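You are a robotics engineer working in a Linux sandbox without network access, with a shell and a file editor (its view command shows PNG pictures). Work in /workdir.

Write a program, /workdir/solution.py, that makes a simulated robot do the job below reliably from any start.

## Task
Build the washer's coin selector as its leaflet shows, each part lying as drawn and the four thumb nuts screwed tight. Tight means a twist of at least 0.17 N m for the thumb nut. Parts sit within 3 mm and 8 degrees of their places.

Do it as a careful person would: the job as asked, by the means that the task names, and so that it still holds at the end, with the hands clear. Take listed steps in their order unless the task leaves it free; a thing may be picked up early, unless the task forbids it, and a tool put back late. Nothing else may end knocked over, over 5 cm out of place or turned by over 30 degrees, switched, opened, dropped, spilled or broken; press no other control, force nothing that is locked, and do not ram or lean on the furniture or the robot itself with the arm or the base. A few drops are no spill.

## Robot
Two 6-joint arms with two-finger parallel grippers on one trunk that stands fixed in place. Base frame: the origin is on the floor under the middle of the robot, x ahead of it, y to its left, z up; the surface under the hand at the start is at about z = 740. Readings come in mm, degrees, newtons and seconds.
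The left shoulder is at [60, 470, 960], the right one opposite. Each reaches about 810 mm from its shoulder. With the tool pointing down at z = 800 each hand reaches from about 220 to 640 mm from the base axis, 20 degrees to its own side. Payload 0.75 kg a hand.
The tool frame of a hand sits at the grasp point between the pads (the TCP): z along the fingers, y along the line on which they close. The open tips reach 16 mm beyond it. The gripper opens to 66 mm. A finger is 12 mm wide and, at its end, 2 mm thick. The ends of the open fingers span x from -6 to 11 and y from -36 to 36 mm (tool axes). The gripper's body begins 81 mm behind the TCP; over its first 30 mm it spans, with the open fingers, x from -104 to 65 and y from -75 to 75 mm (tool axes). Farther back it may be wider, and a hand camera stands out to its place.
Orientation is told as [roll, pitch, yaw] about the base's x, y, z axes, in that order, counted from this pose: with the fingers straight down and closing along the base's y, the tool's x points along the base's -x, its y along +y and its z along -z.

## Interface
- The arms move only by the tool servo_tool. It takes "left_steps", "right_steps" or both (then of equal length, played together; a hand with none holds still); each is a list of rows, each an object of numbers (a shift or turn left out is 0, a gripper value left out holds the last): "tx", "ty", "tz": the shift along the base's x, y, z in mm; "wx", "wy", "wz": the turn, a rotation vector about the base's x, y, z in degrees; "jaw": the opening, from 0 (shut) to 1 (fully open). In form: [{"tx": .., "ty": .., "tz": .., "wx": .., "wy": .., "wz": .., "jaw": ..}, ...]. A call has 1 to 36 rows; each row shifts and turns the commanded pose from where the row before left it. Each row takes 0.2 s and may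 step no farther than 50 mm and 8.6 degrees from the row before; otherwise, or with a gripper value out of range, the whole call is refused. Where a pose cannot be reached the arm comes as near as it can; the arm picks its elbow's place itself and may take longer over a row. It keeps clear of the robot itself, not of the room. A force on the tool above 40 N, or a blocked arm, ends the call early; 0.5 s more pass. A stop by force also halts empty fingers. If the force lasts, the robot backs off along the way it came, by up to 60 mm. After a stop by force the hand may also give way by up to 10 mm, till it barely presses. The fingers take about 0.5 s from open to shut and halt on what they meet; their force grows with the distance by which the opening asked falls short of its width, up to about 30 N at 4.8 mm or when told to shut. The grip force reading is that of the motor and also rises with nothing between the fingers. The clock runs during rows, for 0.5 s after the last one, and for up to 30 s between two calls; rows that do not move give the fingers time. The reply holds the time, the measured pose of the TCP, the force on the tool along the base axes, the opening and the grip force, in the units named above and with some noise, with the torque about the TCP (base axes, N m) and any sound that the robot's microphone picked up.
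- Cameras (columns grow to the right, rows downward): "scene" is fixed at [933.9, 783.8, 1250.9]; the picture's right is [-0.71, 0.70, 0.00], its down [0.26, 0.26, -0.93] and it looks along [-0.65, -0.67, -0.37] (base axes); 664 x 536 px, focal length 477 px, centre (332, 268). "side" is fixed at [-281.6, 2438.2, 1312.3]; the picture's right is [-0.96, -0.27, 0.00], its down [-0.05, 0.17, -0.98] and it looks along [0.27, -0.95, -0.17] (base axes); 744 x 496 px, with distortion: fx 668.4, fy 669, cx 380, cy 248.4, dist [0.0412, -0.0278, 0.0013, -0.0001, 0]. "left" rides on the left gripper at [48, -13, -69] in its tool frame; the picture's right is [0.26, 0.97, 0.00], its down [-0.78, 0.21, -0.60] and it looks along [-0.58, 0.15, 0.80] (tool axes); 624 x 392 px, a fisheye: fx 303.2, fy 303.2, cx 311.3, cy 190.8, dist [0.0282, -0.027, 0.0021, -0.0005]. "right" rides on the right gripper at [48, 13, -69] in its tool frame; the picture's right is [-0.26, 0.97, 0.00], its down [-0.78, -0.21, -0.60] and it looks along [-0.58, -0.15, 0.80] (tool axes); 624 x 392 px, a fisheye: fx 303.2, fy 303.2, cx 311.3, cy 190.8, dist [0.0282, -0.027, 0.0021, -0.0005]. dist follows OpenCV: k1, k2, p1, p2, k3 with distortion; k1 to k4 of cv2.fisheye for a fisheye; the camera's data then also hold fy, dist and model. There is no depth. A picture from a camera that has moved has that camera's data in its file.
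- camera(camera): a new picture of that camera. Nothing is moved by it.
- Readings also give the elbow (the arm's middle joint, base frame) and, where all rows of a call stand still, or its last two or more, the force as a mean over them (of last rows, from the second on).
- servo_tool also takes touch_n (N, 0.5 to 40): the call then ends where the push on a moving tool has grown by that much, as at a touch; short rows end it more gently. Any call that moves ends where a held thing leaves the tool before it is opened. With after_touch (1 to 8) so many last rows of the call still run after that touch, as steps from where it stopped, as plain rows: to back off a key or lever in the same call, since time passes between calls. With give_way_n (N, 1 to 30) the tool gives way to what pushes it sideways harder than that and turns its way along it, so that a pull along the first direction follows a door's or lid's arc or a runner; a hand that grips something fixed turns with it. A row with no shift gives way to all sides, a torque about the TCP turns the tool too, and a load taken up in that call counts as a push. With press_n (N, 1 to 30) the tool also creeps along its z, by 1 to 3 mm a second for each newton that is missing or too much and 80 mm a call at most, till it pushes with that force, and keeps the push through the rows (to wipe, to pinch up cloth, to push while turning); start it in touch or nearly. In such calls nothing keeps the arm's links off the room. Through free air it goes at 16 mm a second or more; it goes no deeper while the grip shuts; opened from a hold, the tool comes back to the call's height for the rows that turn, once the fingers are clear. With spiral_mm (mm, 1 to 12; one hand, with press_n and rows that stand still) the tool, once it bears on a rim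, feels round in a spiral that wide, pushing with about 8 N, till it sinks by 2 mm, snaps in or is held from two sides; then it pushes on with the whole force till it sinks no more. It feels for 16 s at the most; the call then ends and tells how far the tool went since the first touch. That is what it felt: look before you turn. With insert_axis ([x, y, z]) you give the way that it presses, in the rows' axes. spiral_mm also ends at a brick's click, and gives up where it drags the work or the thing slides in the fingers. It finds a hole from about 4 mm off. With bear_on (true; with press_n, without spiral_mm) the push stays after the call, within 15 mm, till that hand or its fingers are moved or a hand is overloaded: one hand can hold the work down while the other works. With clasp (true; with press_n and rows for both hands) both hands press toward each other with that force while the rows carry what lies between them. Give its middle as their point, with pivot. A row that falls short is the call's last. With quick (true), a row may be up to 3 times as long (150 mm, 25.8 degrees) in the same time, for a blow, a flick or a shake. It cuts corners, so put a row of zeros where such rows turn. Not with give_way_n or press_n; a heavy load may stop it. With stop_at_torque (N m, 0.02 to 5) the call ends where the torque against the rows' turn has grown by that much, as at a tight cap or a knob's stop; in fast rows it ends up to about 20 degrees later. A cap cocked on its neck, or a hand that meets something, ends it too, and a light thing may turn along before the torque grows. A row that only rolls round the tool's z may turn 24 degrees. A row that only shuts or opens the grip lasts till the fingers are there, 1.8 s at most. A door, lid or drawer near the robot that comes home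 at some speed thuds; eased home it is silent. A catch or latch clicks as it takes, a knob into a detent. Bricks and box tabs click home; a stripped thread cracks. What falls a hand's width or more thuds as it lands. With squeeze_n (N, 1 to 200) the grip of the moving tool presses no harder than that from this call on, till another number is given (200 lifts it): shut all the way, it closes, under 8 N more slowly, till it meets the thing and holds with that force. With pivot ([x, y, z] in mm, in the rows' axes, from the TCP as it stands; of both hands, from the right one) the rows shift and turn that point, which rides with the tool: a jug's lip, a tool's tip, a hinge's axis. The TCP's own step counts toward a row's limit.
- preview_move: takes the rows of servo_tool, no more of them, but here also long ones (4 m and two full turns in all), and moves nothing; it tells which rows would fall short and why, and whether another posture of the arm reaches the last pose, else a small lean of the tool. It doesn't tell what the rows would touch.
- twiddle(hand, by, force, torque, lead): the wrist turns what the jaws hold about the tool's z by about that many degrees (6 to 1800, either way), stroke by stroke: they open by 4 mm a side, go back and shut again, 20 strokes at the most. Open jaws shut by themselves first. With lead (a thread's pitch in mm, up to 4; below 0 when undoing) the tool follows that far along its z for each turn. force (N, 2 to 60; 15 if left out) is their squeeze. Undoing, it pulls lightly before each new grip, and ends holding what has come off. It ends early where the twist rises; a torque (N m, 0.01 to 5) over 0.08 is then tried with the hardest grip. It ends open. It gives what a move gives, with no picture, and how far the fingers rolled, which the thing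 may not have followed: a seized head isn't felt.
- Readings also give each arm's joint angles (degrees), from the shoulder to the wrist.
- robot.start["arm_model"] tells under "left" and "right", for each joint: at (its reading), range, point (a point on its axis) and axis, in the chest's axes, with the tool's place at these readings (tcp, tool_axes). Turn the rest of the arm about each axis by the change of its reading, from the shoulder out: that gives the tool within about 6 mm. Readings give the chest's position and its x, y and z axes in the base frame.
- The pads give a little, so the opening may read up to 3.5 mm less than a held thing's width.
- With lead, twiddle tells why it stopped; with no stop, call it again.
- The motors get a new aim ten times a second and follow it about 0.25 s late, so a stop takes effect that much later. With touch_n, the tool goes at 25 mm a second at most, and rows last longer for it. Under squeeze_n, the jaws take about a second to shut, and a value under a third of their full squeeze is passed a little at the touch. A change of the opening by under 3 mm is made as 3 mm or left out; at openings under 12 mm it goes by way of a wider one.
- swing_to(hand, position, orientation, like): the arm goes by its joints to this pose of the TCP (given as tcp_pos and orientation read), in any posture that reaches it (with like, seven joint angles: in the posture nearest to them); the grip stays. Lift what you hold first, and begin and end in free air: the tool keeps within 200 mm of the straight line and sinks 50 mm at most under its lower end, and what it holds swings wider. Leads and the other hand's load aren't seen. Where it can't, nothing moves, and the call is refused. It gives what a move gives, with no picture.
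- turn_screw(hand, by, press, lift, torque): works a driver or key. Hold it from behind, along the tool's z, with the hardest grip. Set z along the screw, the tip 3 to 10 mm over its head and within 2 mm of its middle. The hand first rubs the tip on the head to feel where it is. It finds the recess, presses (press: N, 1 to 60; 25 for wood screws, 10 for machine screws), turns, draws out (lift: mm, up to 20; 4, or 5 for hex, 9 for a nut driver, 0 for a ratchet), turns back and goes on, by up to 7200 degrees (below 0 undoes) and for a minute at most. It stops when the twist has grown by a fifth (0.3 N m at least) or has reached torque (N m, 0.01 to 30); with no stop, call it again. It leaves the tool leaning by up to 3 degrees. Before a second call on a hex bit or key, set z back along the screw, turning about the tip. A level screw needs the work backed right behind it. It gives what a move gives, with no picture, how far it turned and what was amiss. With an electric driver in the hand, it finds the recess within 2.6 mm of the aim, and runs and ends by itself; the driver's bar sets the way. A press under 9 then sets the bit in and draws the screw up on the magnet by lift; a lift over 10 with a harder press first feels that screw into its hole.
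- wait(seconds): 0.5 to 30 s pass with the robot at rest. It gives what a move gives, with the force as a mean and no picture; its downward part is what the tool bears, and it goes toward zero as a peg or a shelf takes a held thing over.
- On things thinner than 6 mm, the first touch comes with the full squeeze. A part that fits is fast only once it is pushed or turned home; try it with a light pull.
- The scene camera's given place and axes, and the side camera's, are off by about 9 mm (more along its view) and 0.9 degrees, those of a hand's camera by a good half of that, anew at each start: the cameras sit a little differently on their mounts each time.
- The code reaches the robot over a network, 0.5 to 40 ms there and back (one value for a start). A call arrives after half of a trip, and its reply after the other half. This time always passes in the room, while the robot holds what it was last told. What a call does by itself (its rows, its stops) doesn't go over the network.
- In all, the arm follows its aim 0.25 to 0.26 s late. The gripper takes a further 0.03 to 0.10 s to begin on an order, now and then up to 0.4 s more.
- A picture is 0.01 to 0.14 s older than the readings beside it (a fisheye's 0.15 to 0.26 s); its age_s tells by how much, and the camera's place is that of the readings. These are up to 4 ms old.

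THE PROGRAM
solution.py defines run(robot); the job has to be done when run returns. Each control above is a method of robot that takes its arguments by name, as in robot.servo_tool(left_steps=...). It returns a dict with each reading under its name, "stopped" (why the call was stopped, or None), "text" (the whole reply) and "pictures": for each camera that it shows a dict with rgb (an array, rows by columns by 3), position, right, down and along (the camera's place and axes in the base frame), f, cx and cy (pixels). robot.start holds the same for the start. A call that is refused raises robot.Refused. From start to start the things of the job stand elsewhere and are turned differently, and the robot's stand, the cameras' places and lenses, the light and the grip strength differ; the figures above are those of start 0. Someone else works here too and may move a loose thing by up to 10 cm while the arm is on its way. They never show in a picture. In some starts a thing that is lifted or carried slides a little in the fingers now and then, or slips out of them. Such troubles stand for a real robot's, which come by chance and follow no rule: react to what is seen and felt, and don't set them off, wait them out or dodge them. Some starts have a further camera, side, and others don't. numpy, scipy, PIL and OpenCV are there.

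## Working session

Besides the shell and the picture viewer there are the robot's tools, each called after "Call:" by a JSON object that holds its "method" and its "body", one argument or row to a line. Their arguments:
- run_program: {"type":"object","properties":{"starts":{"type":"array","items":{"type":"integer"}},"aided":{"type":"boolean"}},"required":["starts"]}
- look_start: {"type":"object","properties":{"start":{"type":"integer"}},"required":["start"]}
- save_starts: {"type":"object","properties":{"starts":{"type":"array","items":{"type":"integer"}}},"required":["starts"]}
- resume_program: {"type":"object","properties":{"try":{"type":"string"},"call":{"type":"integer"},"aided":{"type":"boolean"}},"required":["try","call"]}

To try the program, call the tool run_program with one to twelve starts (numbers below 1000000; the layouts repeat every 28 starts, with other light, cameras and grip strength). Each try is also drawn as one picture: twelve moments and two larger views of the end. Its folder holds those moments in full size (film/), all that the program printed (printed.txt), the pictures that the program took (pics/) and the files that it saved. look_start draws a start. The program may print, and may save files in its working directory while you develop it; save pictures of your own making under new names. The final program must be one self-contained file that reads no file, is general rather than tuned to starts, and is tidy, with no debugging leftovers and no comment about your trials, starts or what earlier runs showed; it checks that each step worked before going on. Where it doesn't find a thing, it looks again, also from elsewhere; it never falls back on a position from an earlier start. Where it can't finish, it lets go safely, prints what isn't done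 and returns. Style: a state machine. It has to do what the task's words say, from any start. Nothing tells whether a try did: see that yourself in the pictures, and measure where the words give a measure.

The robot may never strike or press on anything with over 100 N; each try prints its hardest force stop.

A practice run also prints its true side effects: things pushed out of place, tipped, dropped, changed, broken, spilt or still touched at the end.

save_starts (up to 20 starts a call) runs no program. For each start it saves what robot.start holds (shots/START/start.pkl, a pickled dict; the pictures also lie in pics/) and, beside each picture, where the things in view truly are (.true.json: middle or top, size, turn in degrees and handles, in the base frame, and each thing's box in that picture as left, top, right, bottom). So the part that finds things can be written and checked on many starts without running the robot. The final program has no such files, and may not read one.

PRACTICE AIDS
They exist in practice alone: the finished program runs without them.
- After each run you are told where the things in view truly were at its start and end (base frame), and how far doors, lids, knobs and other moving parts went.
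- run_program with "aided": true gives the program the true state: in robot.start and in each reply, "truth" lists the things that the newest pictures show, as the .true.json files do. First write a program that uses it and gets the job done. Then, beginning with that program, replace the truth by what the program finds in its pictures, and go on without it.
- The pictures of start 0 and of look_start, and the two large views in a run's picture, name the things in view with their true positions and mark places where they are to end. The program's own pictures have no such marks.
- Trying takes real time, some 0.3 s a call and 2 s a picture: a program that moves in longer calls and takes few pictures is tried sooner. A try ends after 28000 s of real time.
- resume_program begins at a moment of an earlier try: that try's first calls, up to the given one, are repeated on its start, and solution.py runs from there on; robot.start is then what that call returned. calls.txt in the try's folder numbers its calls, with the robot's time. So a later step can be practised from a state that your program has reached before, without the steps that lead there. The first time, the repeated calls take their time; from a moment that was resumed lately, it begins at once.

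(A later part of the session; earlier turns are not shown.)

```bash
cd /workdir && sed -n 1,420p solution.py
```

```text
"""Builds the washer's coin selector as its leaflet shows.

Lengths are in mm and angles in degrees. A pose is a 4 x 4 matrix.
"""
import copy
import os
import time
from collections import Counter
from functools import lru_cache
from itertools import product

os.environ.setdefault("OPENBLAS_NUM_THREADS", "1")

import cv2
import numpy as np
from scipy.linalg import block_diag
from scipy.optimize import linear_sum_assignment
from scipy.spatial import ConvexHull, cKDTree
from scipy.spatial.transform import Rotation

# ------------------------------------------------------------------------------------------------ poses

EX, EY, EZ = np.eye(3)
TOOL_DOWN = np.diag([-1.0, 1.0, -1.0])


def unit(v):
    v = np.asarray(v, float)
    return v / np.maximum(np.linalg.norm(v, axis=-1, keepdims=True), 1e-9)


def spin(vector):
    """Rotation matrix of a rotation vector in degrees."""
    return cv2.Rodrigues(np.radians(np.asarray(vector, float)))[0]


def spin_vector(R):
    return Rotation.from_matrix(R).as_rotvec(degrees=True)


def angle(a, b):
    return float(np.degrees(np.arccos(np.clip(unit(a) @ unit(b), -1, 1))))


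def heading(v):
    return float(np.degrees(np.arctan2(v[1], v[0])))


def wrap(degrees):
    return (degrees + 180) % 360 - 180


def pose(R=np.eye(3), t=(0, 0, 0)):
    T = np.eye(4)
    T[:3, :3], T[:3, 3] = R, t
    return T


def inverse(T):
    return pose(T[:3, :3].T, -T[:3, :3].T @ T[:3, 3])


def carry(T, points):
    return np.asarray(points, float) @ T[:3, :3].T + T[:3, 3]


def shifted(T, offset):
    return pose(T[:3, :3], T[:3, 3] + offset)


def turned(T, vector, about):
    R = spin(vector)
    return pose(R @ T[:3, :3], R @ (T[:3, 3] - about) + about)


def nudged(T, step):
    """T after a step of three turns about its own origin and three shifts."""
    return pose(spin(step[:3]) @ T[:3, :3], T[:3, 3] + step[3:])


def step_between(A, B):
    """The step with which nudged() takes A to B."""
    return np.r_[spin_vector(B[:3, :3] @ A[:3, :3].T), B[:3, 3] - A[:3, 3]]


def lever(offset):
    """The matrix that turns a step of a body about one point into the same step about the point `offset` away."""
    A = np.eye(6)
    A[3:, :3] = np.radians(np.cross(np.eye(3), offset)).T
    return A


def aligning(a, b):
    """The smallest rotation that takes direction a to direction b."""
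    axis = np.cross(a, b)
    if np.linalg.norm(axis) < 1e-6:
        axis = np.cross(a, EY if abs(a[1]) < 0.9 else EX)
    return spin(unit(axis) * angle(a, b))


def stiffness(turn_sd, shift_sd, axes=np.eye(3)):
    """Weights of a pose prior whose standard deviations are given along the columns of axes."""
    W = np.zeros((6, 6))
    W[:3, :3] = axes.T / np.broadcast_to(turn_sd, 3)[:, None]
    W[3:, 3:] = axes.T / np.broadcast_to(shift_sd, 3)[:, None]
    return W


# ------------------------------------------------------------------------------------------------ shapes

class Solid:
    """A convex body, kept as its corners and its bounding planes."""

    def __init__(self, corners):
        self.corners = np.asarray(corners, float)
        self.planes = np.unique(ConvexHull(self.corners).equations.round(4), axis=0)
        self.middle = (self.corners.min(0) + self.corners.max(0)) / 2
        self.reach = np.linalg.norm(self.corners - self.middle, axis=1).max()

    def distance(self, points):
        """Distance from the surface, negative inside; too small beside corners."""
        return (points @ self.planes[:, :3].T + self.planes[:, 3]).max(-1)

    def hides(self, eye, points, margin):
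        start = self.planes[:, :3] @ eye + self.planes[:, 3] - margin
        slope = (points - eye) @ self.planes[:, :3].T
        cut = -start / np.where(np.abs(slope) < 1e-9, 1e-9, slope)
        enter = np.where(slope < 0, cut, 0).max(1)
        leave = np.where(slope >= 0, cut, 1).min(1)
        return np.maximum(enter, 0) < np.minimum(leave, 1)


def edge_samples(a, b, n1, n2, radius, spacing):
    """Rows of (corner point, tangent, the two faces' normals, rounding radius, side) along a straight edge."""
    a, b = np.asarray(a, float), np.asarray(b, float)
    count = max(1, int(np.linalg.norm(b - a) / spacing))
    share = (np.arange(count) + 0.75) / (count + 0.5)
    rest = np.r_[unit(b - a), n1, n2, radius, 0]
    return np.c_[a + share[:, None] * (b - a), np.tile(rest, (count, 1))]


def ring_samples(u, v, r, z, up, outward, radius, spacing):
    count = max(12, int(2 * np.pi * r / spacing))
    a = np.arange(count) * 2 * np.pi / count
    out = np.c_[np.cos(a), np.sin(a), 0 * a]
    return np.c_[out * r + [u, v, z], np.cross(EZ, out), np.tile(EZ * up, (count, 1)), out * outward,
                 np.full(count, radius), np.zeros(count)]


class Prism(Solid):
    """An upright prism over a convex outline that runs anticlockwise."""

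    def __init__(self, outline, z0, z1, radius=0.3, spacing=2.0):
        foot, top = (np.c_[outline, np.full(len(outline), z)] for z in (z0, z1))
        super().__init__(np.r_[foot, top])
        out = unit(np.cross(np.roll(foot, -1, 0) - foot, EZ))
        rows = []
        for i in range(len(outline)):
            rows += [edge_samples(top[i - 1], top[i], EZ, out[i - 1], radius, spacing),
                     edge_samples(foot[i - 1], foot[i], -EZ, out[i - 1], radius, spacing),
                     edge_samples(foot[i], top[i], out[i - 1], out[i], radius, spacing)]
        self.edges = np.vstack(rows)


class Cylinder(Solid):
    def __init__(self, u, v, r, z0, z1, radius=0.3, spacing=2.0):
        a = np.arange(16) * np.pi / 8
        ring = np.c_[u + r * np.cos(a), v + r * np.sin(a), 0 * a]
        super().__init__(np.r_[ring + z0 * EZ, ring + z1 * EZ])
        flank = edge_samples([u, v, z0], [u, v, z1], 0 * EZ, 0 * EZ, r, spacing)
        side = np.eye(14)[13]
        self.edges = np.vstack([ring_samples(u, v, r, z1, 1, 1, radius, spacing),
                                ring_samples(u, v, r, z0, -1, 1, radius, spacing), flank + side, flank - side])


def rectangle(u, v, width, depth):
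    return np.array([[-1, -1], [1, -1], [1, 1], [-1, 1]]) * [width / 2, depth / 2] + [u, v]


def widened(outline, by):
    along = unit(np.roll(outline, -1, 0) - outline)
    out = along[:, ::-1] * [1, -1]
    before = np.roll(out, 1, 0)
    return outline + by * (out + before) / (1 + (out * before).sum(1, keepdims=True))


def block(u, v, width, depth, z0, z1, **style):
    return Prism(rectangle(u, v, width, depth), z0, z1, **style)


def bore(u, v, diameter, z0, z1):
    """The two rims of a through hole."""
    return np.r_[ring_samples(u, v, diameter / 2, z1, 1, -1, 0.2, 1.3),
                 ring_samples(u, v, diameter / 2, z0, -1, -1, 0.2, 1.3)]


def painted(outline, z, spacing=2.5):
    """The border of a flat mark on a top face."""
    ring = np.c_[outline, np.full(len(outline), z)]
    return np.vstack([edge_samples(a, b, EZ, EZ, 0, spacing) for a, b in zip(ring, np.roll(ring, -1, 0))])


class Shape:
    """A rigid thing made of convex solids, with the edges by which it is found in pictures. Of a polished one only
    the top face shows, since its sides mirror the ground."""

    def __init__(self, solids, marks=(), plain=(), is_polished=False):
        self.solids, self.is_polished = list(solids) + list(plain), is_polished
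        rows = []
        for solid in solids:
            E = solid.edges
            probes = [E[:, :3] + 0.3 * (E[:, 6:9] - E[:, 9:12]), E[:, :3] + 0.3 * (E[:, 9:12] - E[:, 6:9])]
            buried = np.zeros(len(E), bool)
            for other in self.solids:
                if other is not solid:
                    buried |= (other.distance(probes[1]) < 0) | (other.distance(E[:, :3]) < -0.1)
            rows.append(E[~buried])
        self.edges = np.vstack(rows + list(marks) + [np.zeros((0, 14))])
        self.corners = np.vstack([solid.corners for solid in self.solids] or [self.edges[:, :3]])
        self.reach = np.linalg.norm(self.corners, axis=1).max()

    def distance(self, points):
        return np.min([solid.distance(points) for solid in self.solids], axis=0)

    def hides(self, eye, points, margin=0.0):
        hidden = np.zeros(len(points), bool)
        way = unit(points - eye)
        for solid in self.solids:
            offset = solid.middle - eye
            near = offset @ offset - (way @ offset) ** 2 < (solid.reach + margin + 0.1) ** 2
            near &= ~hidden
            if near.any():
                hidden[near] = solid.hides(eye, points[near], margin)
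        return hidden

    def outline(self, eye):
        """For an eye in the shape's frame: each edge sample's seen point, its outward direction where it is a
        silhouette (else zero), and whether the shape itself leaves it visible."""
        E = self.edges
        corner, tangent, n1, n2, radius, side = E[:, :3], E[:, 3:6], E[:, 6:9], E[:, 9:12], E[:, 12:13], E[:, 13]
        to_eye = unit(eye - corner)
        sees1, sees2 = (n1 * to_eye).sum(1) > 0, (n2 * to_eye).sum(1) > 0
        across = unit(np.cross(tangent, to_eye))
        across *= np.where(side != 0, side, np.sign((across * (n1 + n2)).sum(1)))[:, None]
        silhouette = (sees1 != sees2) | (side != 0)
        centre = corner - radius * (n1 + n2) / np.maximum(1 + (n1 * n2).sum(1, keepdims=True), 0.2)
        points = centre + radius * np.where(silhouette[:, None], across, unit(n1 + n2))
        probe = np.where((side != 0)[:, None], points + 0.1 * across, corner + 0.1 * (n1 + n2))
        visible = sees1 | sees2 | (side != 0)
        visible[visible] = ~self.hides(eye, probe[visible])
        return points, across * silhouette[:, None], visible




# ------------------------------------------------------------------------------------------------ the kit

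TABLE, MAT, PLATE_TOP = 740.0, 751.0, 761.0
STUDS = [(-83, 53), (83, 53), (-83, -53), (83, -53)]
STUD_TOP, COVER_TOP, PIN_TOP, POCKET_TOP = 37.0, 20.0, 11.0, 4.0
WEDGE = np.array([(-13, -12), (13, -12), (0, 12)], float)


def seat(u, v, w, turn=0.0):
    """A pose on the plate, whose frame has u to the right, v away from the robot and w up from its top face."""
    return pose(spin(turn * EZ), (u, v, w))


class Grip:
    """A way to hold a part: the fingers close along `across` on the point `middle`, `width` apart. A grip on a corner
    and the face opposite has to be nearly level, with the pads well past the corner."""

    def __init__(self, middle, across, width, cost=0.0, on_corner=False):
        self.middle, self.across, self.width, self.cost = np.array(middle, float), unit(across), width, cost
        self.on_corner = on_corner


class Kind:
    """A sort of part. Its frame lies in the middle of its box, with z up as it sits in the selector.

    `twins` are the turns that leave it looking the same; a round part may also be turned freely about z. `lookalikes`
    are the poses in which it looks nearly the same, and `turnovers` those in which it does so upside down.
    `catch` is how far over its seat it meets the pins or walls that take it, and it slides down on them until it is
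    `short_of_seat` over it."""

    def __init__(self, name, tint, shape, seats, catch, grips, twins=(), is_round=False, holes=(), short_of_seat=0.0):
        self.name, self.tint, self.shape, self.seats, self.catch = name, tint, shape, seats, catch
        self.grips, self.is_round, self.holes, self.short_of_seat = grips, is_round, holes, short_of_seat
        self.twins = [np.eye(4)] + [pose(spin(turn)) for turn in twins]
        self.lookalikes, self.turnovers = [np.eye(4)], []
        self.half_height = -shape.corners[:, 2].min()


def drilled(solids, holes, diameter=5.7, z0=-7.0, z1=7.0):
    return Shape(solids, [bore(u, v, diameter, z0, z1) for u, v in holes])


def round_grips(diameter, length):
    return [Grip((0, 0, 0), EX, diameter), Grip((0, 0, 0), EZ, length, 0.5)]


def bar_grips(across, width, offsets, height=0.0):
    return [Grip((offset, 0, height), across, width, abs(offset) / 12) for offset in offsets]


# A tint is a range of hue, saturation and value.
RED, ORANGE = [(-15, 16), (0.25, 1), (0.1, 1)], [(12, 46), (0.5, 1), (0.15, 1)]
BRASS, YELLOW = [(22, 68), (0.5, 1), (0.1, 1)], [(37, 70), (0.3, 1), (0.2, 1)]
GREEN, BLUE = [(90, 165), (0.22, 1), (0.08, 1)], [(185, 235), (0.25, 1), (0.1, 1)]
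WHITE, STEEL, DARK = [(-90, 270), (0, 0.38), (0.45, 1)], [(-90, 45), (0, 0.8), (0.15, 1)], [(-90, 115), (0, 0.55), (0, 0.6)]
FLIP, HALF_TURNS = [180 * EX], [180 * EZ, 180 * EX, 180 * EY]
ROLLER = Kind("roller", WHITE, drilled([Cylinder(0, 0, 9, -7, 7, 0.6)], [(0, 0)]), [seat(34, 30, 7)], PIN_TOP,
              round_grips(18, 14), FLIP, True, [(0, 0)])
SHORT_RAMP = Kind("short ramp", ORANGE, drilled([block(0, 0, 48, 12, -7, 7, radius=0.4)], [(-15, 0), (15, 0)]),
                  [seat(38, -12, 7, 18)], PIN_TOP,
                  bar_grips(EY, 12, (0, -12, 12)) + bar_grips(EZ, 14, [0]) + [Grip((0, 0, 0), EX, 48, 0.7)], HALF_TURNS,
                  holes=[(-15, 0), (15, 0)])
LONG_RAMP = Kind("long ramp", BRASS, drilled([block(0, 0, 68, 12, -7, 7, radius=0.2)], [(-24, 0), (24, 0)]),
                 [seat(-33, 28, 7, -14)], PIN_TOP, bar_grips(EY, 12, (0, -12, 12, -22, 22)) + bar_grips(EZ, 14, [0]), HALF_TURNS,
                 holes=[(-24, 0), (24, 0)])
ANVIL = Kind("anvil", STEEL, Shape([block(0, 0, 14, 22, -7, 7, radius=0.5, spacing=1.3)], is_polished=True), [seat(82, 12, 7)],
             POCKET_TOP, [Grip((0, 0, 0), EX, 14), Grip((0, 0, 0), EY, 22, 0.3), Grip((0, 0, 0), EZ, 14)], HALF_TURNS)
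MAGNET = Kind("magnet", DARK, Shape([Cylinder(0, 0, 8, -7, 7, 1.0)]), [seat(6, 53, 7)], POCKET_TOP,
              round_grips(16, 14), FLIP, True)
PARTING_WEDGE = Kind("wedge", RED, Shape([Prism(WEDGE, -7, 7, 0.2)]), [seat(0, -47, 7)], POCKET_TOP,
                     [Grip((0, 0, 0), EY, 24, 0.0, True), Grip((0, -3, 0), EZ, 14)]
                     + [Grip((2.95 * side, -6.55, 0), (-24 * side, 13, 0), 22.9, 0.3, True) for side in (1, -1)], [180 * EY])
PARTING_WEDGE.lookalikes = [turned(np.eye(4), turn * EZ, -4 * EY) for turn in (0, 120, -120)]
SWITCH = Kind("switch", DARK, drilled([block(0, -1.5, 30, 16, -7, 7, radius=0.4), block(-8, 8, 6, 3, -3, 3)],
                                        [(-9, -1.5), (9, -1.5)]), [seat(46, -44.5, 7)], PIN_TOP,
              [Grip((0, -1.5, 0), EX, 30), Grip((5, -1.5, 0), EY, 16, 0.3), Grip((0, -1.5, 0), EZ, 14)],
              holes=[(-9, -1.5), (9, -1.5)])
LEVER = Kind("lever", GREEN, drilled([Cylinder(21, 0, 8, -7, 7, 0.4), block(-2, 0, 44, 8, -7, 7, radius=0.4),
                                        block(-26, 0, 6, 20, -7, 7, radius=1.0)], [(21, 0)]),
             [seat(-87, -8, 7)], PIN_TOP,
             bar_grips(EY, 8, (3, -8)) + [Grip((0, 0, 0), EX, 58, 14.0), Grip((0, 0, 0), EZ, 14)], FLIP, holes=[(21, 0)])
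CRADLE = Kind("cradle", BLUE, drilled([Cylinder(-10, -4.5, 8, -7, 7, 0.4), block(4, -4.5, 28, 8, -7, 7, radius=0.4),
                                         block(-10, 4, 8, 17, -7, 7, radius=0.4)], [(-10, -4.5)]),
              [seat(-23, -13.5, 7)], PIN_TOP,
              [Grip((8, -4.5, 0), EY, 8), Grip((0, -4.5, 0), EX, 36, 0.7), Grip((-10, 0, 0), EY, 25, 0.7),
               Grip((-6, -4.5, 0), EZ, 14)], holes=[(-10, -4.5)])
SPACER = Kind("spacer", YELLOW, drilled([Cylinder(0, 0, 7, -8, 8, 0.6)], [(0, 0)], 6.8, -8.0, 8.0),
              [seat(u, v, 8) for u, v in STUDS], STUD_TOP, round_grips(14, 16), FLIP, True, [(0, 0)])
NUT = Kind("nut", BRASS,
           drilled([Cylinder(0, 0, 12.85, -2.4, 6.5, 1.2), Cylinder(0, 0, 7.5, -6.5, -2.4, 0.6)], [(0, 0)], 6.0, -6.5, 6.5),
           [seat(u, v, COVER_TOP + 6.5) for u, v in STUDS], STUD_TOP - COVER_TOP,
           [Grip((0, 0, 2), EX, 25), Grip((0, 0, 0), EZ, 13, 0.5)], (), True, [(0, 0)], 6.0)
SWITCH.turnovers, NUT.turnovers = [pose(spin(180 * EY))], [pose(spin(180 * EX))]
COVER = Kind("cover", DARK,
             Shape([block(0, 0, 50, 12, -7, 11, radius=0.8)],
                   [painted(rectangle(0, 0, 194, 134), -7.2, 7.0)]
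                   + [ring_samples(u, v, 3.75, -7.2, 1, -1, 0, 2.0) for u, v in STUDS]),
             [seat(0, 0, 27)], STUD_TOP - 16, bar_grips(EY, 12, (0, -12, 12), 4) + [Grip((0, 0, 4), EX, 50, 0.3)], [180 * EZ], holes=STUDS)
COVER.half_height = 11.0
LEAFLET_STEPS = [[ROLLER, SHORT_RAMP, LONG_RAMP], [ANVIL, MAGNET, PARTING_WEDGE], [SWITCH, LEVER, CRADLE],
                 [SPACER], [COVER], [NUT]]
KINDS = [kind for step in LEAFLET_STEPS for kind in step]


def pocket(inner, outer):
    """The rims and feet of a pocket's wall."""
    rows = []
    for outline, sign in ((inner, -1), (outer, 1)):
        ring = np.c_[outline, np.zeros(len(outline))]
        for a, b in zip(ring, np.roll(ring, -1, 0)):
            n = sign * unit(np.cross(b - a, EZ))
            rows += [edge_samples(a + POCKET_TOP * EZ, b + POCKET_TOP * EZ, EZ, n, 0, 2.7),
                     edge_samples(a, b, n, n, 0, 2.7)]
    return np.vstack(rows)


def base_plate():
    """The plate's shape, the solids on it that the fingers have to keep clear of, and its pockets."""
    fine = dict(radius=0.05, spacing=2.3)
    solids = [Cylinder(u, v, 3, 14.8, STUD_TOP - 2, 1.7, 2.7) for u, v in STUDS]
    solids += [Cylinder(u, v, 2.9, 0, 15.8, **fine) for u, v in STUDS]
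    for kind in (ROLLER, SHORT_RAMP, LONG_RAMP, SWITCH, LEVER, CRADLE):
        solids += [Cylinder(*carry(kind.seats[0], [u, v, 0])[:2], 2.5, 0, 9.9, **fine) for u, v in kind.holes]
    solids += [block(u, v + side * 6.3, 5.8, 2.2, 0, 4, **fine) for u, v in ((-11, -18), (-90, -8)) for side in (1, -1)]
    solids += [block(-47.4 + side * 15, 63.4, 3, 6.8, 0, 7.8, **fine) for side in (1, -1)]
    around = np.arange(20) * np.pi / 10
    pockets = [rectangle(82, 12, 14, 22), 8 * np.c_[np.cos(around), np.sin(around)] + (6, 53), WEDGE + (0, -47)]
    marks = [pocket(widened(outline, 0.55), widened(outline, 2.65)) for outline in pockets]
    marks += [painted(rectangle(*label), 0, 2.7) for label in ((-47.4, 62.2, 26.6, 8.3), (-45, -61, 30, 8), (45, -61, 30, 8))]
    slab = block(0, 0, 193.6, 133.9, -10.3, -0.15, radius=3.3, spacing=5.3)
    rims = [Prism(widened(outline, by), 0, POCKET_TOP) for by in (2.65, 1.0) for outline in pockets]
    return Shape(solids + [slab], marks), solids + [slab] + rims, Shape([], plain=rims[:len(pockets)])


PLATE, PLATE_SOLIDS, POCKETS = base_plate()
PLATE_BLOCK = Shape([], plain=[block(0, 0, 194, 134, -10, 2)] + PLATE_SOLIDS[:4])

# The bench is told in the frame of the mat's top face, with u to the right and v away from the robot.
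MAT_HALF = np.array([450.0, 170.0])
MAT_GREEN = Shape([], [painted(rectangle(0, 0, 890, 330), 0, 6.0)])
MAT_SLAB = Shape([], plain=[block(0, 0, 898, 338, -11, -2.5)])
BATTENS = Shape([block(-275, 90 + side * 35, 150, 10, 0, 14) for side in (1, -1)])
BASKET = Shape([block(428, 295, 304, 200, -11, 80, spacing=6.0)], plain=[block(428, 320, 304, 150, -11, 130)])
LEAFLET = Shape([], [painted(rectangle(0, 160, 420, 320), 0, 8.0)], plain=[block(0, 160, 420, 330, -20, -0.5)])
LEAFLET_SLOPE = 60.0
# The beam on which the robot's arms stand, in the base frame, with the berth that the robot gives it.
BEAM = Shape([], plain=[block(-30, 0, 420, 1160, 765, 848)])

# ------------------------------------------------------------------------------------------------ the gripper

FULL_OPENING = 66.0
CLEAR_HEIGHT = 820.0
# Behind the fingers, in the tool's frame: their rail, the wrist, the hand camera, and the bracket opposite it.
BODY_SOLIDS = [Solid([(x, side * y, z) for x, y in ((-26, 74), (12, 74), (-36, 25), (27, 25)) for side in (1, -1) for z in (-78, -103)])]
BODY_SOLIDS += [Solid([(x, y, z) for x, z in profile for y in (-half, half)]) for half, profile in (
    (28, ((-42, -103), (27, -103), (27, -190), (-42, -190))),
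    (26, ((66, -76), (50, -63), (20, -92), (20, -102), (54, -92))),
    (24, ((-98, -92), (-109, -118), (-70, -138), (-30, -130), (-30, -108))))]
GRIPPER_BODY = Shape([], plain=BODY_SOLIDS)
GRIPPER_SKIN = np.vstack([(solid.corners[:, None] + solid.corners)[np.triu_indices(len(solid.corners))] / 2 for solid in BODY_SOLIDS])
GRIPPER_CORNERS = np.r_[GRIPPER_BODY.corners, [(x, y, 16) for x in (-2, 9) for y in (-35, 35)]]
FINGER_NEAR_EDGE = np.array([(8.41, 1.88, 16), (19.64, 25.79, -40)])
FINGER_FAR_EDGE = np.array([(-1.31, 0.03, 16), (-26.33, 6.79, -55)])
FINGER_TIP_EDGE = np.array([(-1.2, 0.02, 15.65), (8.3, 0.14, 15.92)])
```

```bash
cd /workdir && sed -n 420,900p solution.py
```

```text
def on_finger(points, side, opening):
    return (np.array(points, float) + [0, opening / 2, 0]) * [1, side, 1]


@lru_cache(maxsize=None)
def fingers(opening):
    """Both fingers in the tool's frame, each as a blade and the thick root behind it."""
    blade = [*FINGER_NEAR_EDGE, *FINGER_FAR_EDGE, (8.4, 0, 16), (-1.3, 2, 16), (19.6, 5, -40), (-26, 22, -55)]
    root = [(x, y, z) for y in (6, 26) for x, z in ((20, -38), (26, -48), (26, -58), (10, -85), (-38, -85), (-26, -55))]
    return Shape([], plain=[Solid(on_finger(part, side, opening)) for side in (1, -1) for part in (blade, root)])


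def finger_edges(opening):
    """The straight edges of the fingers that a hand camera sees against the room."""
    marks = []
    for side in (1, -1):
        for (a, b), spacing in ((FINGER_NEAR_EDGE, 2.4), (FINGER_FAR_EDGE, 2.8), (FINGER_TIP_EDGE, 1.2)):
            marks.append(edge_samples(*on_finger([a + 0.05 * (b - a), a + 0.85 * (b - a)], side, opening), EX, EX, 0, spacing))
    return Shape([], marks)
# ------------------------------------------------------------------------------------------------ pictures

class Picture:
    """A picture of a hand camera. `camera` is its pose; `blockers` lists (shape, pose, margin) that may hide things."""

    BINS = 8

    def __init__(self, data, camera, blockers=()):
        self.data, self.rgb = data, data["rgb"]
        self.camera, self.blockers = camera, list(blockers)
        self.focal = np.array([data["f"], data.get("fy", data["f"])])
        self.centre = np.array([data["cx"], data["cy"]])
        self.dist = np.asarray(data["dist"], float)[:4]
        self.size = np.array(self.rgb.shape[1::-1])
        self.smooth = cv2.GaussianBlur(self.rgb.astype(np.float32), (0, 0), 0.7)
        steps = np.linalg.norm(self.smooth[2::3, ::3] - self.smooth[:-2:3, ::3], axis=2) / 2
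        self.faint = max(2.0, 2.5 * float(np.percentile(steps[steps > 0], 35)))
        self._responses = None

    @property
    def eye(self):
        return self.camera[:3, 3]

    def placed(self, camera, blockers):
        """The same picture with another pose of its camera and other blockers."""
        other = copy.copy(self)
        other.camera, other.blockers = camera, list(blockers)
        return other

    def _stretch(self, theta):
        t, k = theta * theta, self.dist
        return 1 + t * (k[0] + t * (k[1] + t * (k[2] + t * k[3])))

    def project(self, points):
        c = (points - self.eye) @ self.camera[:3, :3]
        r = np.maximum(np.hypot(c[..., 0], c[..., 1]), 1e-9)
        theta = np.minimum(np.arctan2(r, c[..., 2]), 1.5)
        return self.centre + self.focal * c[..., :2] * (theta * self._stretch(theta) / r)[..., None]

    def rays(self, pixels):
        xy = (np.asarray(pixels, float) - self.centre) / self.focal
        r = np.maximum(np.linalg.norm(xy, axis=-1, keepdims=True), 1e-9)
        theta = r
        for _ in range(6):
            theta = r / self._stretch(theta)
        return np.concatenate([xy * np.sin(theta) / r, np.cos(theta)], -1) @ self.camera[:3, :3].T

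    def onto(self, pixels, z):
        """Where the pixels' rays meet the level plane at height z."""
        way = self.rays(pixels)
        return self.eye + way * (z - self.eye[2]) / np.minimum(way[..., 2:], -0.02)

    def inside(self, pixels, border=4):
        lit = np.linalg.norm(pixels - self.centre, axis=-1) < 0.52 * self.size[0] - border
        return lit & (pixels >= border).all(-1) & (pixels < self.size - 1 - border).all(-1)

    def shows(self, points, pixels=None):
        seen = self.inside(self.project(points) if pixels is None else pixels)
        for shape, T, margin in self.blockers:
            if seen.any():
                back = inverse(T)
                seen[seen] = ~shape.hides(carry(back, self.eye), carry(back, points[seen]), margin)
        return seen

    def colours(self, pixels):
        if not np.size(pixels):
            return np.zeros((0, 3))
        grid = np.asarray(pixels, np.float32).reshape(-1, np.shape(pixels)[-2], 2)
        found = cv2.remap(self.smooth, grid, None, cv2.INTER_LINEAR, borderMode=cv2.BORDER_REPLICATE)
        return found.reshape(np.shape(pixels)[:-1] + (3,))

    def responses(self):
        """For each of BINS directions, how clearly an edge runs across that direction within a pixel or so."""
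        if self._responses is None:
            image = cv2.GaussianBlur(self.smooth, (0, 0), 0.7)
            gx, gy = (cv2.Sobel(image, cv2.CV_32F, dx, 1 - dx, scale=0.125) for dx in (1, 0))
            xx, yy, xy = (gx * gx).sum(2), (gy * gy).sum(2), (gx * gy).sum(2)
            power = np.sqrt((xx - yy) ** 2 + 4 * xy ** 2) + 1e-6
            strength = power / (power + self.faint ** 2)
            crest = strength * np.sqrt(power / cv2.dilate(power, np.ones((5, 5))))
            maps = []
            for k in range(self.BINS):
                double = 2 * np.pi * k / self.BINS
                along = np.maximum(((xx - yy) * np.cos(double) + 2 * xy * np.sin(double)) / power, 0)
                maps.append(cv2.dilate(np.uint8(255 * crest * along * along), np.ones((3, 3))))
            self._responses = np.array(maps)
        return self._responses

    def trace(self, shape, T):
        """The visible edge samples of a shape: points, pixels, normals (outward on silhouettes), silhouette flags."""
        points, outward, visible = shape.outline(carry(inverse(T), self.eye))
        if shape.is_polished:
            visible &= np.maximum(shape.edges[:, 6:9] @ T[2, :3], shape.edges[:, 9:12] @ T[2, :3]) > 0.6
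        points = carry(T, points[visible])
        pixels = self.project(points)
        seen = self.shows(points, pixels)
        points, pixels, outward = points[seen], pixels[seen], outward[visible][seen] @ T[:3, :3].T
        along = self.project(points + 0.2 * shape.edges[visible, 3:6][seen] @ T[:3, :3].T) - pixels
        normals = unit(along[:, ::-1] * [-1, 1])
        flip = ((self.project(points + 0.2 * outward) - pixels) * normals).sum(1) < 0
        normals[flip] *= -1
        return points, pixels, normals, outward.any(1)

    def nearest_edges(self, pixels, normals, span):
        """Along each normal, the offset of the likeliest edge within span pixels, and how clear it is (0 to 1)."""
        s = np.arange(-span - 1, span + 1.01, 0.5)
        grid = pixels[:, None] + s[None, :, None] * normals[:, None]
        side = normals[:, None, ::-1] * [-1.2, 1.2]
        before, middle, after = (self.colours(grid + k * side) for k in (-1, 0, 1))
        profile = (before + middle + after) / 3
        slope = np.linalg.norm(profile[:, 2:] - profile[:, :-2], axis=2)
        lengthwise = np.linalg.norm(after - before, axis=2)[:, 2:-2] / 2.4
        peak, s = slope[:, 1:-1], s[2:-2]
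        clear = peak ** 2 / (peak ** 2 + self.faint ** 2 + 4 * lengthwise ** 2)
        clear *= (peak >= slope[:, :-2]) & (peak > slope[:, 2:])
        worth = clear * np.sqrt(peak / (peak.max(1, keepdims=True) + 1e-6)) * np.exp(-2 * (s / span) ** 2)
        i, j = np.arange(len(pixels)), worth.argmax(1)
        a, b, c = slope[i, j], slope[i, j + 1], slope[i, j + 2]
        return s[j] + np.clip(0.25 * (a - c) / np.minimum(a - 2 * b + c, -1e-6), -0.3, 0.3), clear[i, j]

    def best_shift(self, shape, T, span):
        """Slides the shape's edges over the picture by up to span pixels. Returns the best score and pose."""
        _, pixels, normals, _ = self.trace(shape, T)
        if len(pixels) < 12:
            return 0.0, T
        every = max(1, len(pixels) // 90)
        bins = np.round(np.arctan2(normals[:, 1], normals[:, 0]) * self.BINS / np.pi).astype(int) % self.BINS
        steps = np.arange(-span, span + 1, 1 if span <= 8 else 2)
        u, v = (np.clip(pixels[::every, k, None].round().astype(int) + steps, 0, self.size[k] - 1) for k in (0, 1))
        scores = self.responses()[bins[::every, None, None], v[:, :, None], u[:, None, :]].mean(0) / 255
        row, column = np.unravel_index(scores.argmax(), scores.shape)
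        middle = pixels.mean(0)
        old, new = self.rays([middle, middle + [steps[column], steps[row]]])
        return float(scores[row, column]), shifted(T, (new - old) * np.linalg.norm(T[:3, 3] - self.eye))


class Fit:
    """A fitted pose with its covariance. `score` is the share of its edges that the pictures confirm, and `weakest`
    is that share among the edges of the least confirmed direction."""

    def __init__(self, T, score=0.0, weakest=0.0, count=0, covariance=np.eye(6) * 1e4):
        self.T, self.score, self.weakest, self.count, self.covariance = T, score, weakest, count, covariance


SWELLING = 0.2
DIRECTIONS = np.array([np.cos(np.arange(6) * np.pi / 6), np.sin(np.arange(6) * np.pi / 6)])


def fit_pose(shape, pictures, T, weights, spans=(6, 4, 3, 2), expected=None):
    """Draws the shape's edges onto those of the pictures, held by a prior of the given weights about `expected`.

    Blur and glare let a thing look a little larger or smaller than it is; that swelling is a seventh unknown."""
    expected = T if expected is None else expected
    prior = block_diag(weights.T @ weights, SWELLING ** -2)
    result = Fit(T)
    for span in spans:
        seen = []
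        for picture in pictures:
            points, pixels, normals, silhouette = picture.trace(shape, T)
            if len(points) >= 6:
                offsets, clear = picture.nearest_edges(pixels, normals, span)
                slopes = np.stack([((picture.project(points + 0.05 * e) - pixels) * normals).sum(1) / 0.05
                                   for e in np.eye(3)], 1)
                J = np.c_[np.radians(np.cross(points - T[:3, 3], slopes)), slopes, silhouette * np.linalg.norm(slopes, axis=1)]
                seen.append((J, offsets, clear, np.where(silhouette | shape.is_polished, 1.0, 0.5), normals))
        if not seen:
            return Fit(T)
        J, offsets, clear, worth, normals = (np.concatenate(column) for column in zip(*seen))
        noise = 0.4 * np.sqrt(max(1.0, len(J) / 40))
        off_prior, step = np.r_[step_between(expected, T), 0], np.zeros(7)
        for scale in (span / 2, span / 3, span / 4):
            w = worth * clear / (1 + ((offsets - J @ step) / max(scale, 0.6)) ** 2) / noise ** 2
            information = J.T @ (J * w[:, None]) + prior
            step = np.linalg.solve(information, J.T @ (w * offsets) - prior @ off_prior)
        T, step[6] = nudged(T, step[:6]), np.clip(step[6], -2 * SWELLING, 2 * SWELLING)
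        agree = clear * np.exp(-0.5 * ((offsets - J @ step) / 0.9) ** 2)
        shares = worth[:, None] * (normals @ DIRECTIONS) ** 6
        result = Fit(T, float(agree @ worth / worth.sum()), float((agree @ shares / (shares.sum(0) + 0.5)).min()), len(J),
                     np.linalg.inv(information)[:6, :6])
    return result




# ------------------------------------------------------------------------------------------------ the arms

UPPER_ARM, FOREARM, HAND = 305.94, 300.0, 199.7
HAND_TO_TOOL = np.array([[0, 0, 1], [0, 1, 0], [-1, 0, 0]], float)


def hinge(axis, radians):
    c, s = np.cos(radians), np.sin(radians)
    i, j = (axis + 1) % 3, (axis + 2) % 3
    R = np.zeros(np.shape(radians) + (3, 3))
    R[..., axis, axis], R[..., i, i], R[..., j, j], R[..., j, i], R[..., i, j] = 1, c, c, s, -s
    return R


def forward(shoulder, joints):
    """The tool's pose and the step that it makes per degree of each joint.

    The joints are: the arm's heading, the upper arm's dip below level, the elbow's bend, and the wrist's roll,
    pitch and second roll."""
    R, point, axes, points = np.eye(3), np.array(shoulder, float), [], []
    for axis, turn, length in zip((2, 1, 1, 0, 1, 0), np.radians(joints), (0, UPPER_ARM, FOREARM, 0, HAND, 0)):
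        axes.append(R[:, axis])
        points.append(point)
        R = R @ hinge(axis, turn)
        point = point + length * R[:, 0]
    axes = np.array(axes)
    return pose(R @ HAND_TO_TOOL, point), np.c_[axes, np.radians(np.cross(axes, point - np.array(points)))].T


def backward(shoulder, T):
    """The joints for one pose or a stack of poses. Out of reach, the elbow's bend is zero."""
    wrist = T[..., :3, 3] - HAND * T[..., :3, 2] - shoulder
    x, y, z = np.moveaxis(wrist, -1, 0)
    bend = np.arccos(np.clip((x * x + y * y + z * z - UPPER_ARM ** 2 - FOREARM ** 2) / (2 * UPPER_ARM * FOREARM), -1, 1))
    dip = -np.arctan2(z, np.hypot(x, y)) - np.arctan2(FOREARM * np.sin(bend), UPPER_ARM + FOREARM * np.cos(bend))
    swing = np.arctan2(y, x)
    N = hinge(1, -dip - bend) @ hinge(2, -swing) @ T[..., :3, :3] @ HAND_TO_TOOL.T
    return np.degrees(np.stack([swing, dip, bend, np.arctan2(N[..., 1, 0], -N[..., 2, 0]),
                                np.arccos(np.clip(N[..., 0, 0], -1, 1)), np.arctan2(N[..., 0, 1], N[..., 0, 2])], -1))


def reading_pose(reply, side):
    turn = Rotation.from_euler("xyz", reply[side + "_orientation"], degrees=True).as_matrix()
    return pose(turn @ TOOL_DOWN, reply[side + "_tcp_pos"])


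def camera_pose(data):
    return pose(Rotation.from_matrix(np.array([data["right"], data["down"], data["along"]]).T).as_matrix(), data["position"])


def usual_lead(joints, ways):
    """By how much the command leads joints that last ran the given ways (1, -1, or 0 for neither)."""
    reach = (UPPER_ARM * np.cos(np.radians(joints[1])) + FOREARM * np.cos(np.radians(joints[1] + joints[2]))) / 540
    return np.array([0, -1.15 * reach, -0.38, 0, 0, 0]) + ways * np.array([0.15, 0.83 * reach, 0.2, 0.12, 0.12, 0.12])


class Slipped(Exception):
    """The part has left the fingers."""


class Hindered(Exception):
    """A move that should have been free was stopped."""


class HandPicture(Picture):
    """A picture together with the posture in which the arm took it. `others` are its blockers beside the fingers."""

    def __init__(self, arm, data, joints, opening, others=()):
        super().__init__(data, None)
        self.arm, self.joints, self.opening = arm, joints, opening
        self.locate(others)

    def locate(self, others=()):
        """Places the picture by the arm's latest calibration, and returns it."""
        self.tool = self.arm.pose_at(self.joints)
        self.camera, self.blockers = self.tool @ self.arm.mount, [(fingers(round(self.opening)), self.tool, 1.0), *others]
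        return self


class Arm:
    """One arm with its gripper and camera. Poses are those of the true fingers, as far as they are calibrated.

    The joints sag, and stick until their command leads them far enough. So the command is kept track of, and exact
    moves end with each joint running the same way every time, which makes its lead repeat."""

    ROWS = 36
    SETTLING_TIME = 0.5
    ROW_KEYS = ("wx", "wy", "wz", "tx", "ty", "tz")
    TIPS = 18 * EZ
    DEAD_BAND = np.array([0.3, 2.2, 1.1, 0.2, 0.6, 0.2])
    NEWTON_METRES_PER_DEGREE = 2.7

    def __init__(self, robot, side):
        self.robot, self.side = robot, side
        self.sign = 1 if side == "left" else -1
        self.shoulder = np.array([60.0, 470.0 * self.sign, 960.0])
        self.offsets, self.flange = np.zeros(6), np.eye(4)
        self.given_mount = inverse(reading_pose(robot.start, side)) @ camera_pose(robot.start["pictures"][side])
        self.mount = self.given_mount
        self.command, self.ways = None, np.zeros(6)
        self.trim, self.trimmed_at = None, np.zeros(6)
        self.load = None
        self.take_in(robot.start)

    def take_in(self, reply):
        self.reply = reply
        self.joints = backward(self.shoulder, reading_pose(reply, self.side))
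        self.opening = float(reply[self.side + "_grip_width"])
        if self.load and self.opening < self.load.grip.width - 5:
            self.command = None
            raise Slipped

    def call(self, control, **arguments):
        try:
            self.take_in(control(**arguments))
        except self.robot.Refused as refusal:
            raise Hindered(str(refusal)) from None

    def pose_at(self, joints):
        return forward(self.shoulder, joints + self.offsets)[0] @ self.flange

    def joints_for(self, T):
        return backward(self.shoulder, T @ inverse(self.flange)) - self.offsets

    @property
    def tool(self):
        return self.pose_at(self.joints)

    def miss(self, T, across=1.0):
        """How far the fingertips are from their place. An error in height counts less, and one along the line on which
        they close counts by the factor `across`."""
        step = lever(self.tool[:3, :3] @ self.TIPS) @ step_between(self.tool, T)
        step[3:] -= (1 - across) * T[:3, 1] * (T[:3, 1] @ step[3:])
        return float(np.linalg.norm(step * [0.08, 0.08, 0.4, 1, 1, 0.35]))

    def look(self, blockers=()):
        time.sleep(self.SETTLING_TIME)
        data = self.robot.camera(camera=self.side)["pictures"][self.side]
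        self.joints = backward(self.shoulder, camera_pose(data) @ inverse(self.given_mount))
        return HandPicture(self, data, self.joints, self.opening, blockers)

    def swing(self, aim):
        """Sets the command to these joint values, which must be near the present ones."""
        T, self.command = forward(self.shoulder, aim)[0], None
        angles = Rotation.from_matrix(T[:3, :3] @ TOOL_DOWN).as_euler("xyz", degrees=True)
        self.call(self.robot.swing_to, hand=self.side, position=T[:3, 3].tolist(), orientation=angles.tolist(),
                  like=list(self.reply[self.side + "_joint angles"]))
        self.command = None if self.reply["stopped"] else T

    def relax(self):
        """Sets the command to where it just holds the arm up."""
        self.ways = np.zeros(6)
        self.swing(self.joints + usual_lead(self.joints, self.ways))

    def rows_through(self, aims, step_mm=49.0):
        """The rows that take the command through these joint values."""
        if self.command is None:
            self.relax()
        rows, last = [], self.command
        for aim in aims:
            T = forward(self.shoulder, aim)[0]
            step = step_between(last, T)
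            only_rolls = np.linalg.norm(np.r_[np.cross(step[:3], T[:3, 2]), step[3:]]) < 0.01
            count = int(max(np.linalg.norm(step[:3]) / (23.5 if only_rolls else 8.5), np.linalg.norm(step[3:]) / step_mm)) + 1
            rows += [dict(zip(self.ROW_KEYS, (step / count).tolist())) for _ in range(count)]
            last = T
        return rows

    def play(self, rows, **options):
        """Plays rows, in as many calls as they need. Returns why they were stopped, or None."""
        command, self.command = self.command, None
        for first in range(0, len(rows), self.ROWS):
            self.call(self.robot.servo_tool, **{self.side + "_steps": rows[first:first + self.ROWS]}, **options)
            if self.reply["stopped"]:
                return self.reply["stopped"]
        if command is not None and "press_n" not in options:
            for row in rows:
                command = nudged(command, np.array([row.get(key, 0.0) for key in self.ROW_KEYS]))
            self.command = command
        return None

    def line(self, T, step_mm=15.0, start=None):
        """The joint path of a straight move to T."""
        start = self.tool if start is None else start
        step = step_between(start, T)
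        count = int(max(np.linalg.norm(step[:3]) / 8, np.linalg.norm(step[3:]) / step_mm)) + 1
        return [self.joints_for(nudged(start, step * (k + 1) / count)) for k in range(count)]

    def aloft(self, T):
        """T, raised if need be until the gripper and its load pass over all that lies on the mat."""
        points = np.r_[GRIPPER_CORNERS, self.load.corners] if self.load else GRIPPER_CORNERS
        return shifted(T, EZ * max(0.0, CLEAR_HEIGHT - carry(T, points)[:, 2].min()))

    def route(self, stops):
        """The joint path that rises, goes by the joints from stop to stop, and comes straight down on the last."""
        start, end = self.tool, stops[-1]
        stops = [self.aloft(T) for T in (start, *stops)]
        path = self.line(stops[0], 20.0) if stops[0][2, 3] > start[2, 3] + 1 else []
        for A, B in zip(stops, stops[1:]):
            a, b = self.joints_for(A), self.joints_for(B)
            span = np.abs(b - a)
            count = int(max(span[:3].max() / 4.2, span[3:].max() / 7.5, np.linalg.norm(B[:3, 3] - A[:3, 3]) / 40)) + 1
            path += [self.joints_for(self.aloft(self.pose_at(a + (b - a) * (k + 1) / count))) for k in range(count)]
        return path + (self.line(end, 15.0, stops[-1]) if stops[-1][2, 3] > end[2, 3] + 1 else [])

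    def rows_along(self, path):
        """The rows that make the joints follow a path."""
        aims, last, ways = [], self.joints, self.ways
        for joints in path:
            moves = np.abs(joints - last) > 0.05
            ways, last = np.where(moves, np.sign(joints - last), ways), np.where(moves, joints, last)
            aims.append(joints + usual_lead(joints, ways))
        rows, self.ways = self.rows_through(aims), ways
        return rows

    def follow(self, path, opening=None, at_end=False):
        """Moves through free air along a joint path, and changes the opening on the way or at the end."""
        rows = self.rows_along(path) + [{}]
        if opening is not None:
            rows[-at_end]["jaw"] = opening / FULL_OPENING
        if self.play(rows):
            raise Hindered(self.reply["stopped"])

    def screw(self, start, centre, turns, torque):
        """From the tool's pose `start`, goes through these clockwise turns about the upright through centre.

        Returns the turn reached; it ends early where that takes the torque."""
        path = [self.joints_for(turned(start, -EZ * turn, centre)) for turn in turns]
        self.play(self.rows_along(path), stop_at_torque=torque)
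        return (heading(start[:, 1]) - heading(self.tool[:, 1]) + 20) % 360 - 20

    @property
    def twist(self):
        """The torque with which the fingers turn something clockwise about the upright, by the wrist's last motor."""
        axis = reading_pose(self.reply, self.side)[:3, 2]
        return float(axis @ self.reply[self.side + "_wrist_torque"] / axis[2])

    def travel(self, *stops, opening=None):
        if np.abs(self.joints_for(stops[-1]) - self.trimmed_at).max() > 12:
            self.trim = None
        self.follow(self.route(stops), opening)

    def rise(self, mm):
        self.follow(self.line(shifted(self.tool, mm * EZ), 8.0))

    def goal_for(self, T):
        """The joints for an exact move to T. Close to the last one, the elbow keeps its bend and the tool tips a little
        instead, since a nearly straight elbow has to travel far for a small change."""
        goal, axis, tips = self.joints_for(T), unit(np.cross(EZ, T[:3, 3] - self.shoulder)), carry(T, self.TIPS)
        tip = 0.1 * (self.trimmed_at[2] - goal[2]) / (self.joints_for(turned(T, 0.1 * axis, tips))[2] - goal[2] + 1e-9)
        return self.joints_for(turned(T, tip * axis, tips)) if self.trim is not None and abs(tip) < 2.0 else goal

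    def come_down(self, T, blockers=()):
        """Comes down on T from a little above and takes a picture there. The miss trims the next command."""
        goal = self.goal_for(T)
        fall = (self.joints_for(T) - self.joints_for(shifted(T, 5 * EZ))) * [1, 1, 0, 1, 1, 1]
        self.ways = np.where(fall < -0.05, -1, 1)
        trim, gain = (np.zeros(6), 0.9) if self.trim is None else (self.trim, 0.6)
        aim = goal + usual_lead(goal, self.ways) + trim
        self.swing(aim - self.ways * (np.maximum(np.abs(fall), 0.25) + self.DEAD_BAND))
        time.sleep(self.SETTLING_TIME)
        self.swing(aim)
        picture = self.look(blockers)
        if not self.reply["stopped"]:
            trim = np.clip(trim + gain * (goal - self.joints), -0.9, 0.9)
        self.trim, self.trimmed_at = trim, goal
        return picture

    def dip(self, T):
        """Goes on down to T after come_down, just as exactly."""
        goal = self.goal_for(T)
        self.swing(goal + usual_lead(goal, self.ways) + self.trim)

    def lower(self, T, push):
        """Goes on down to T slowly after come_down, and then pushes for a moment with so many newtons."""
        goal = self.goal_for(T)
```

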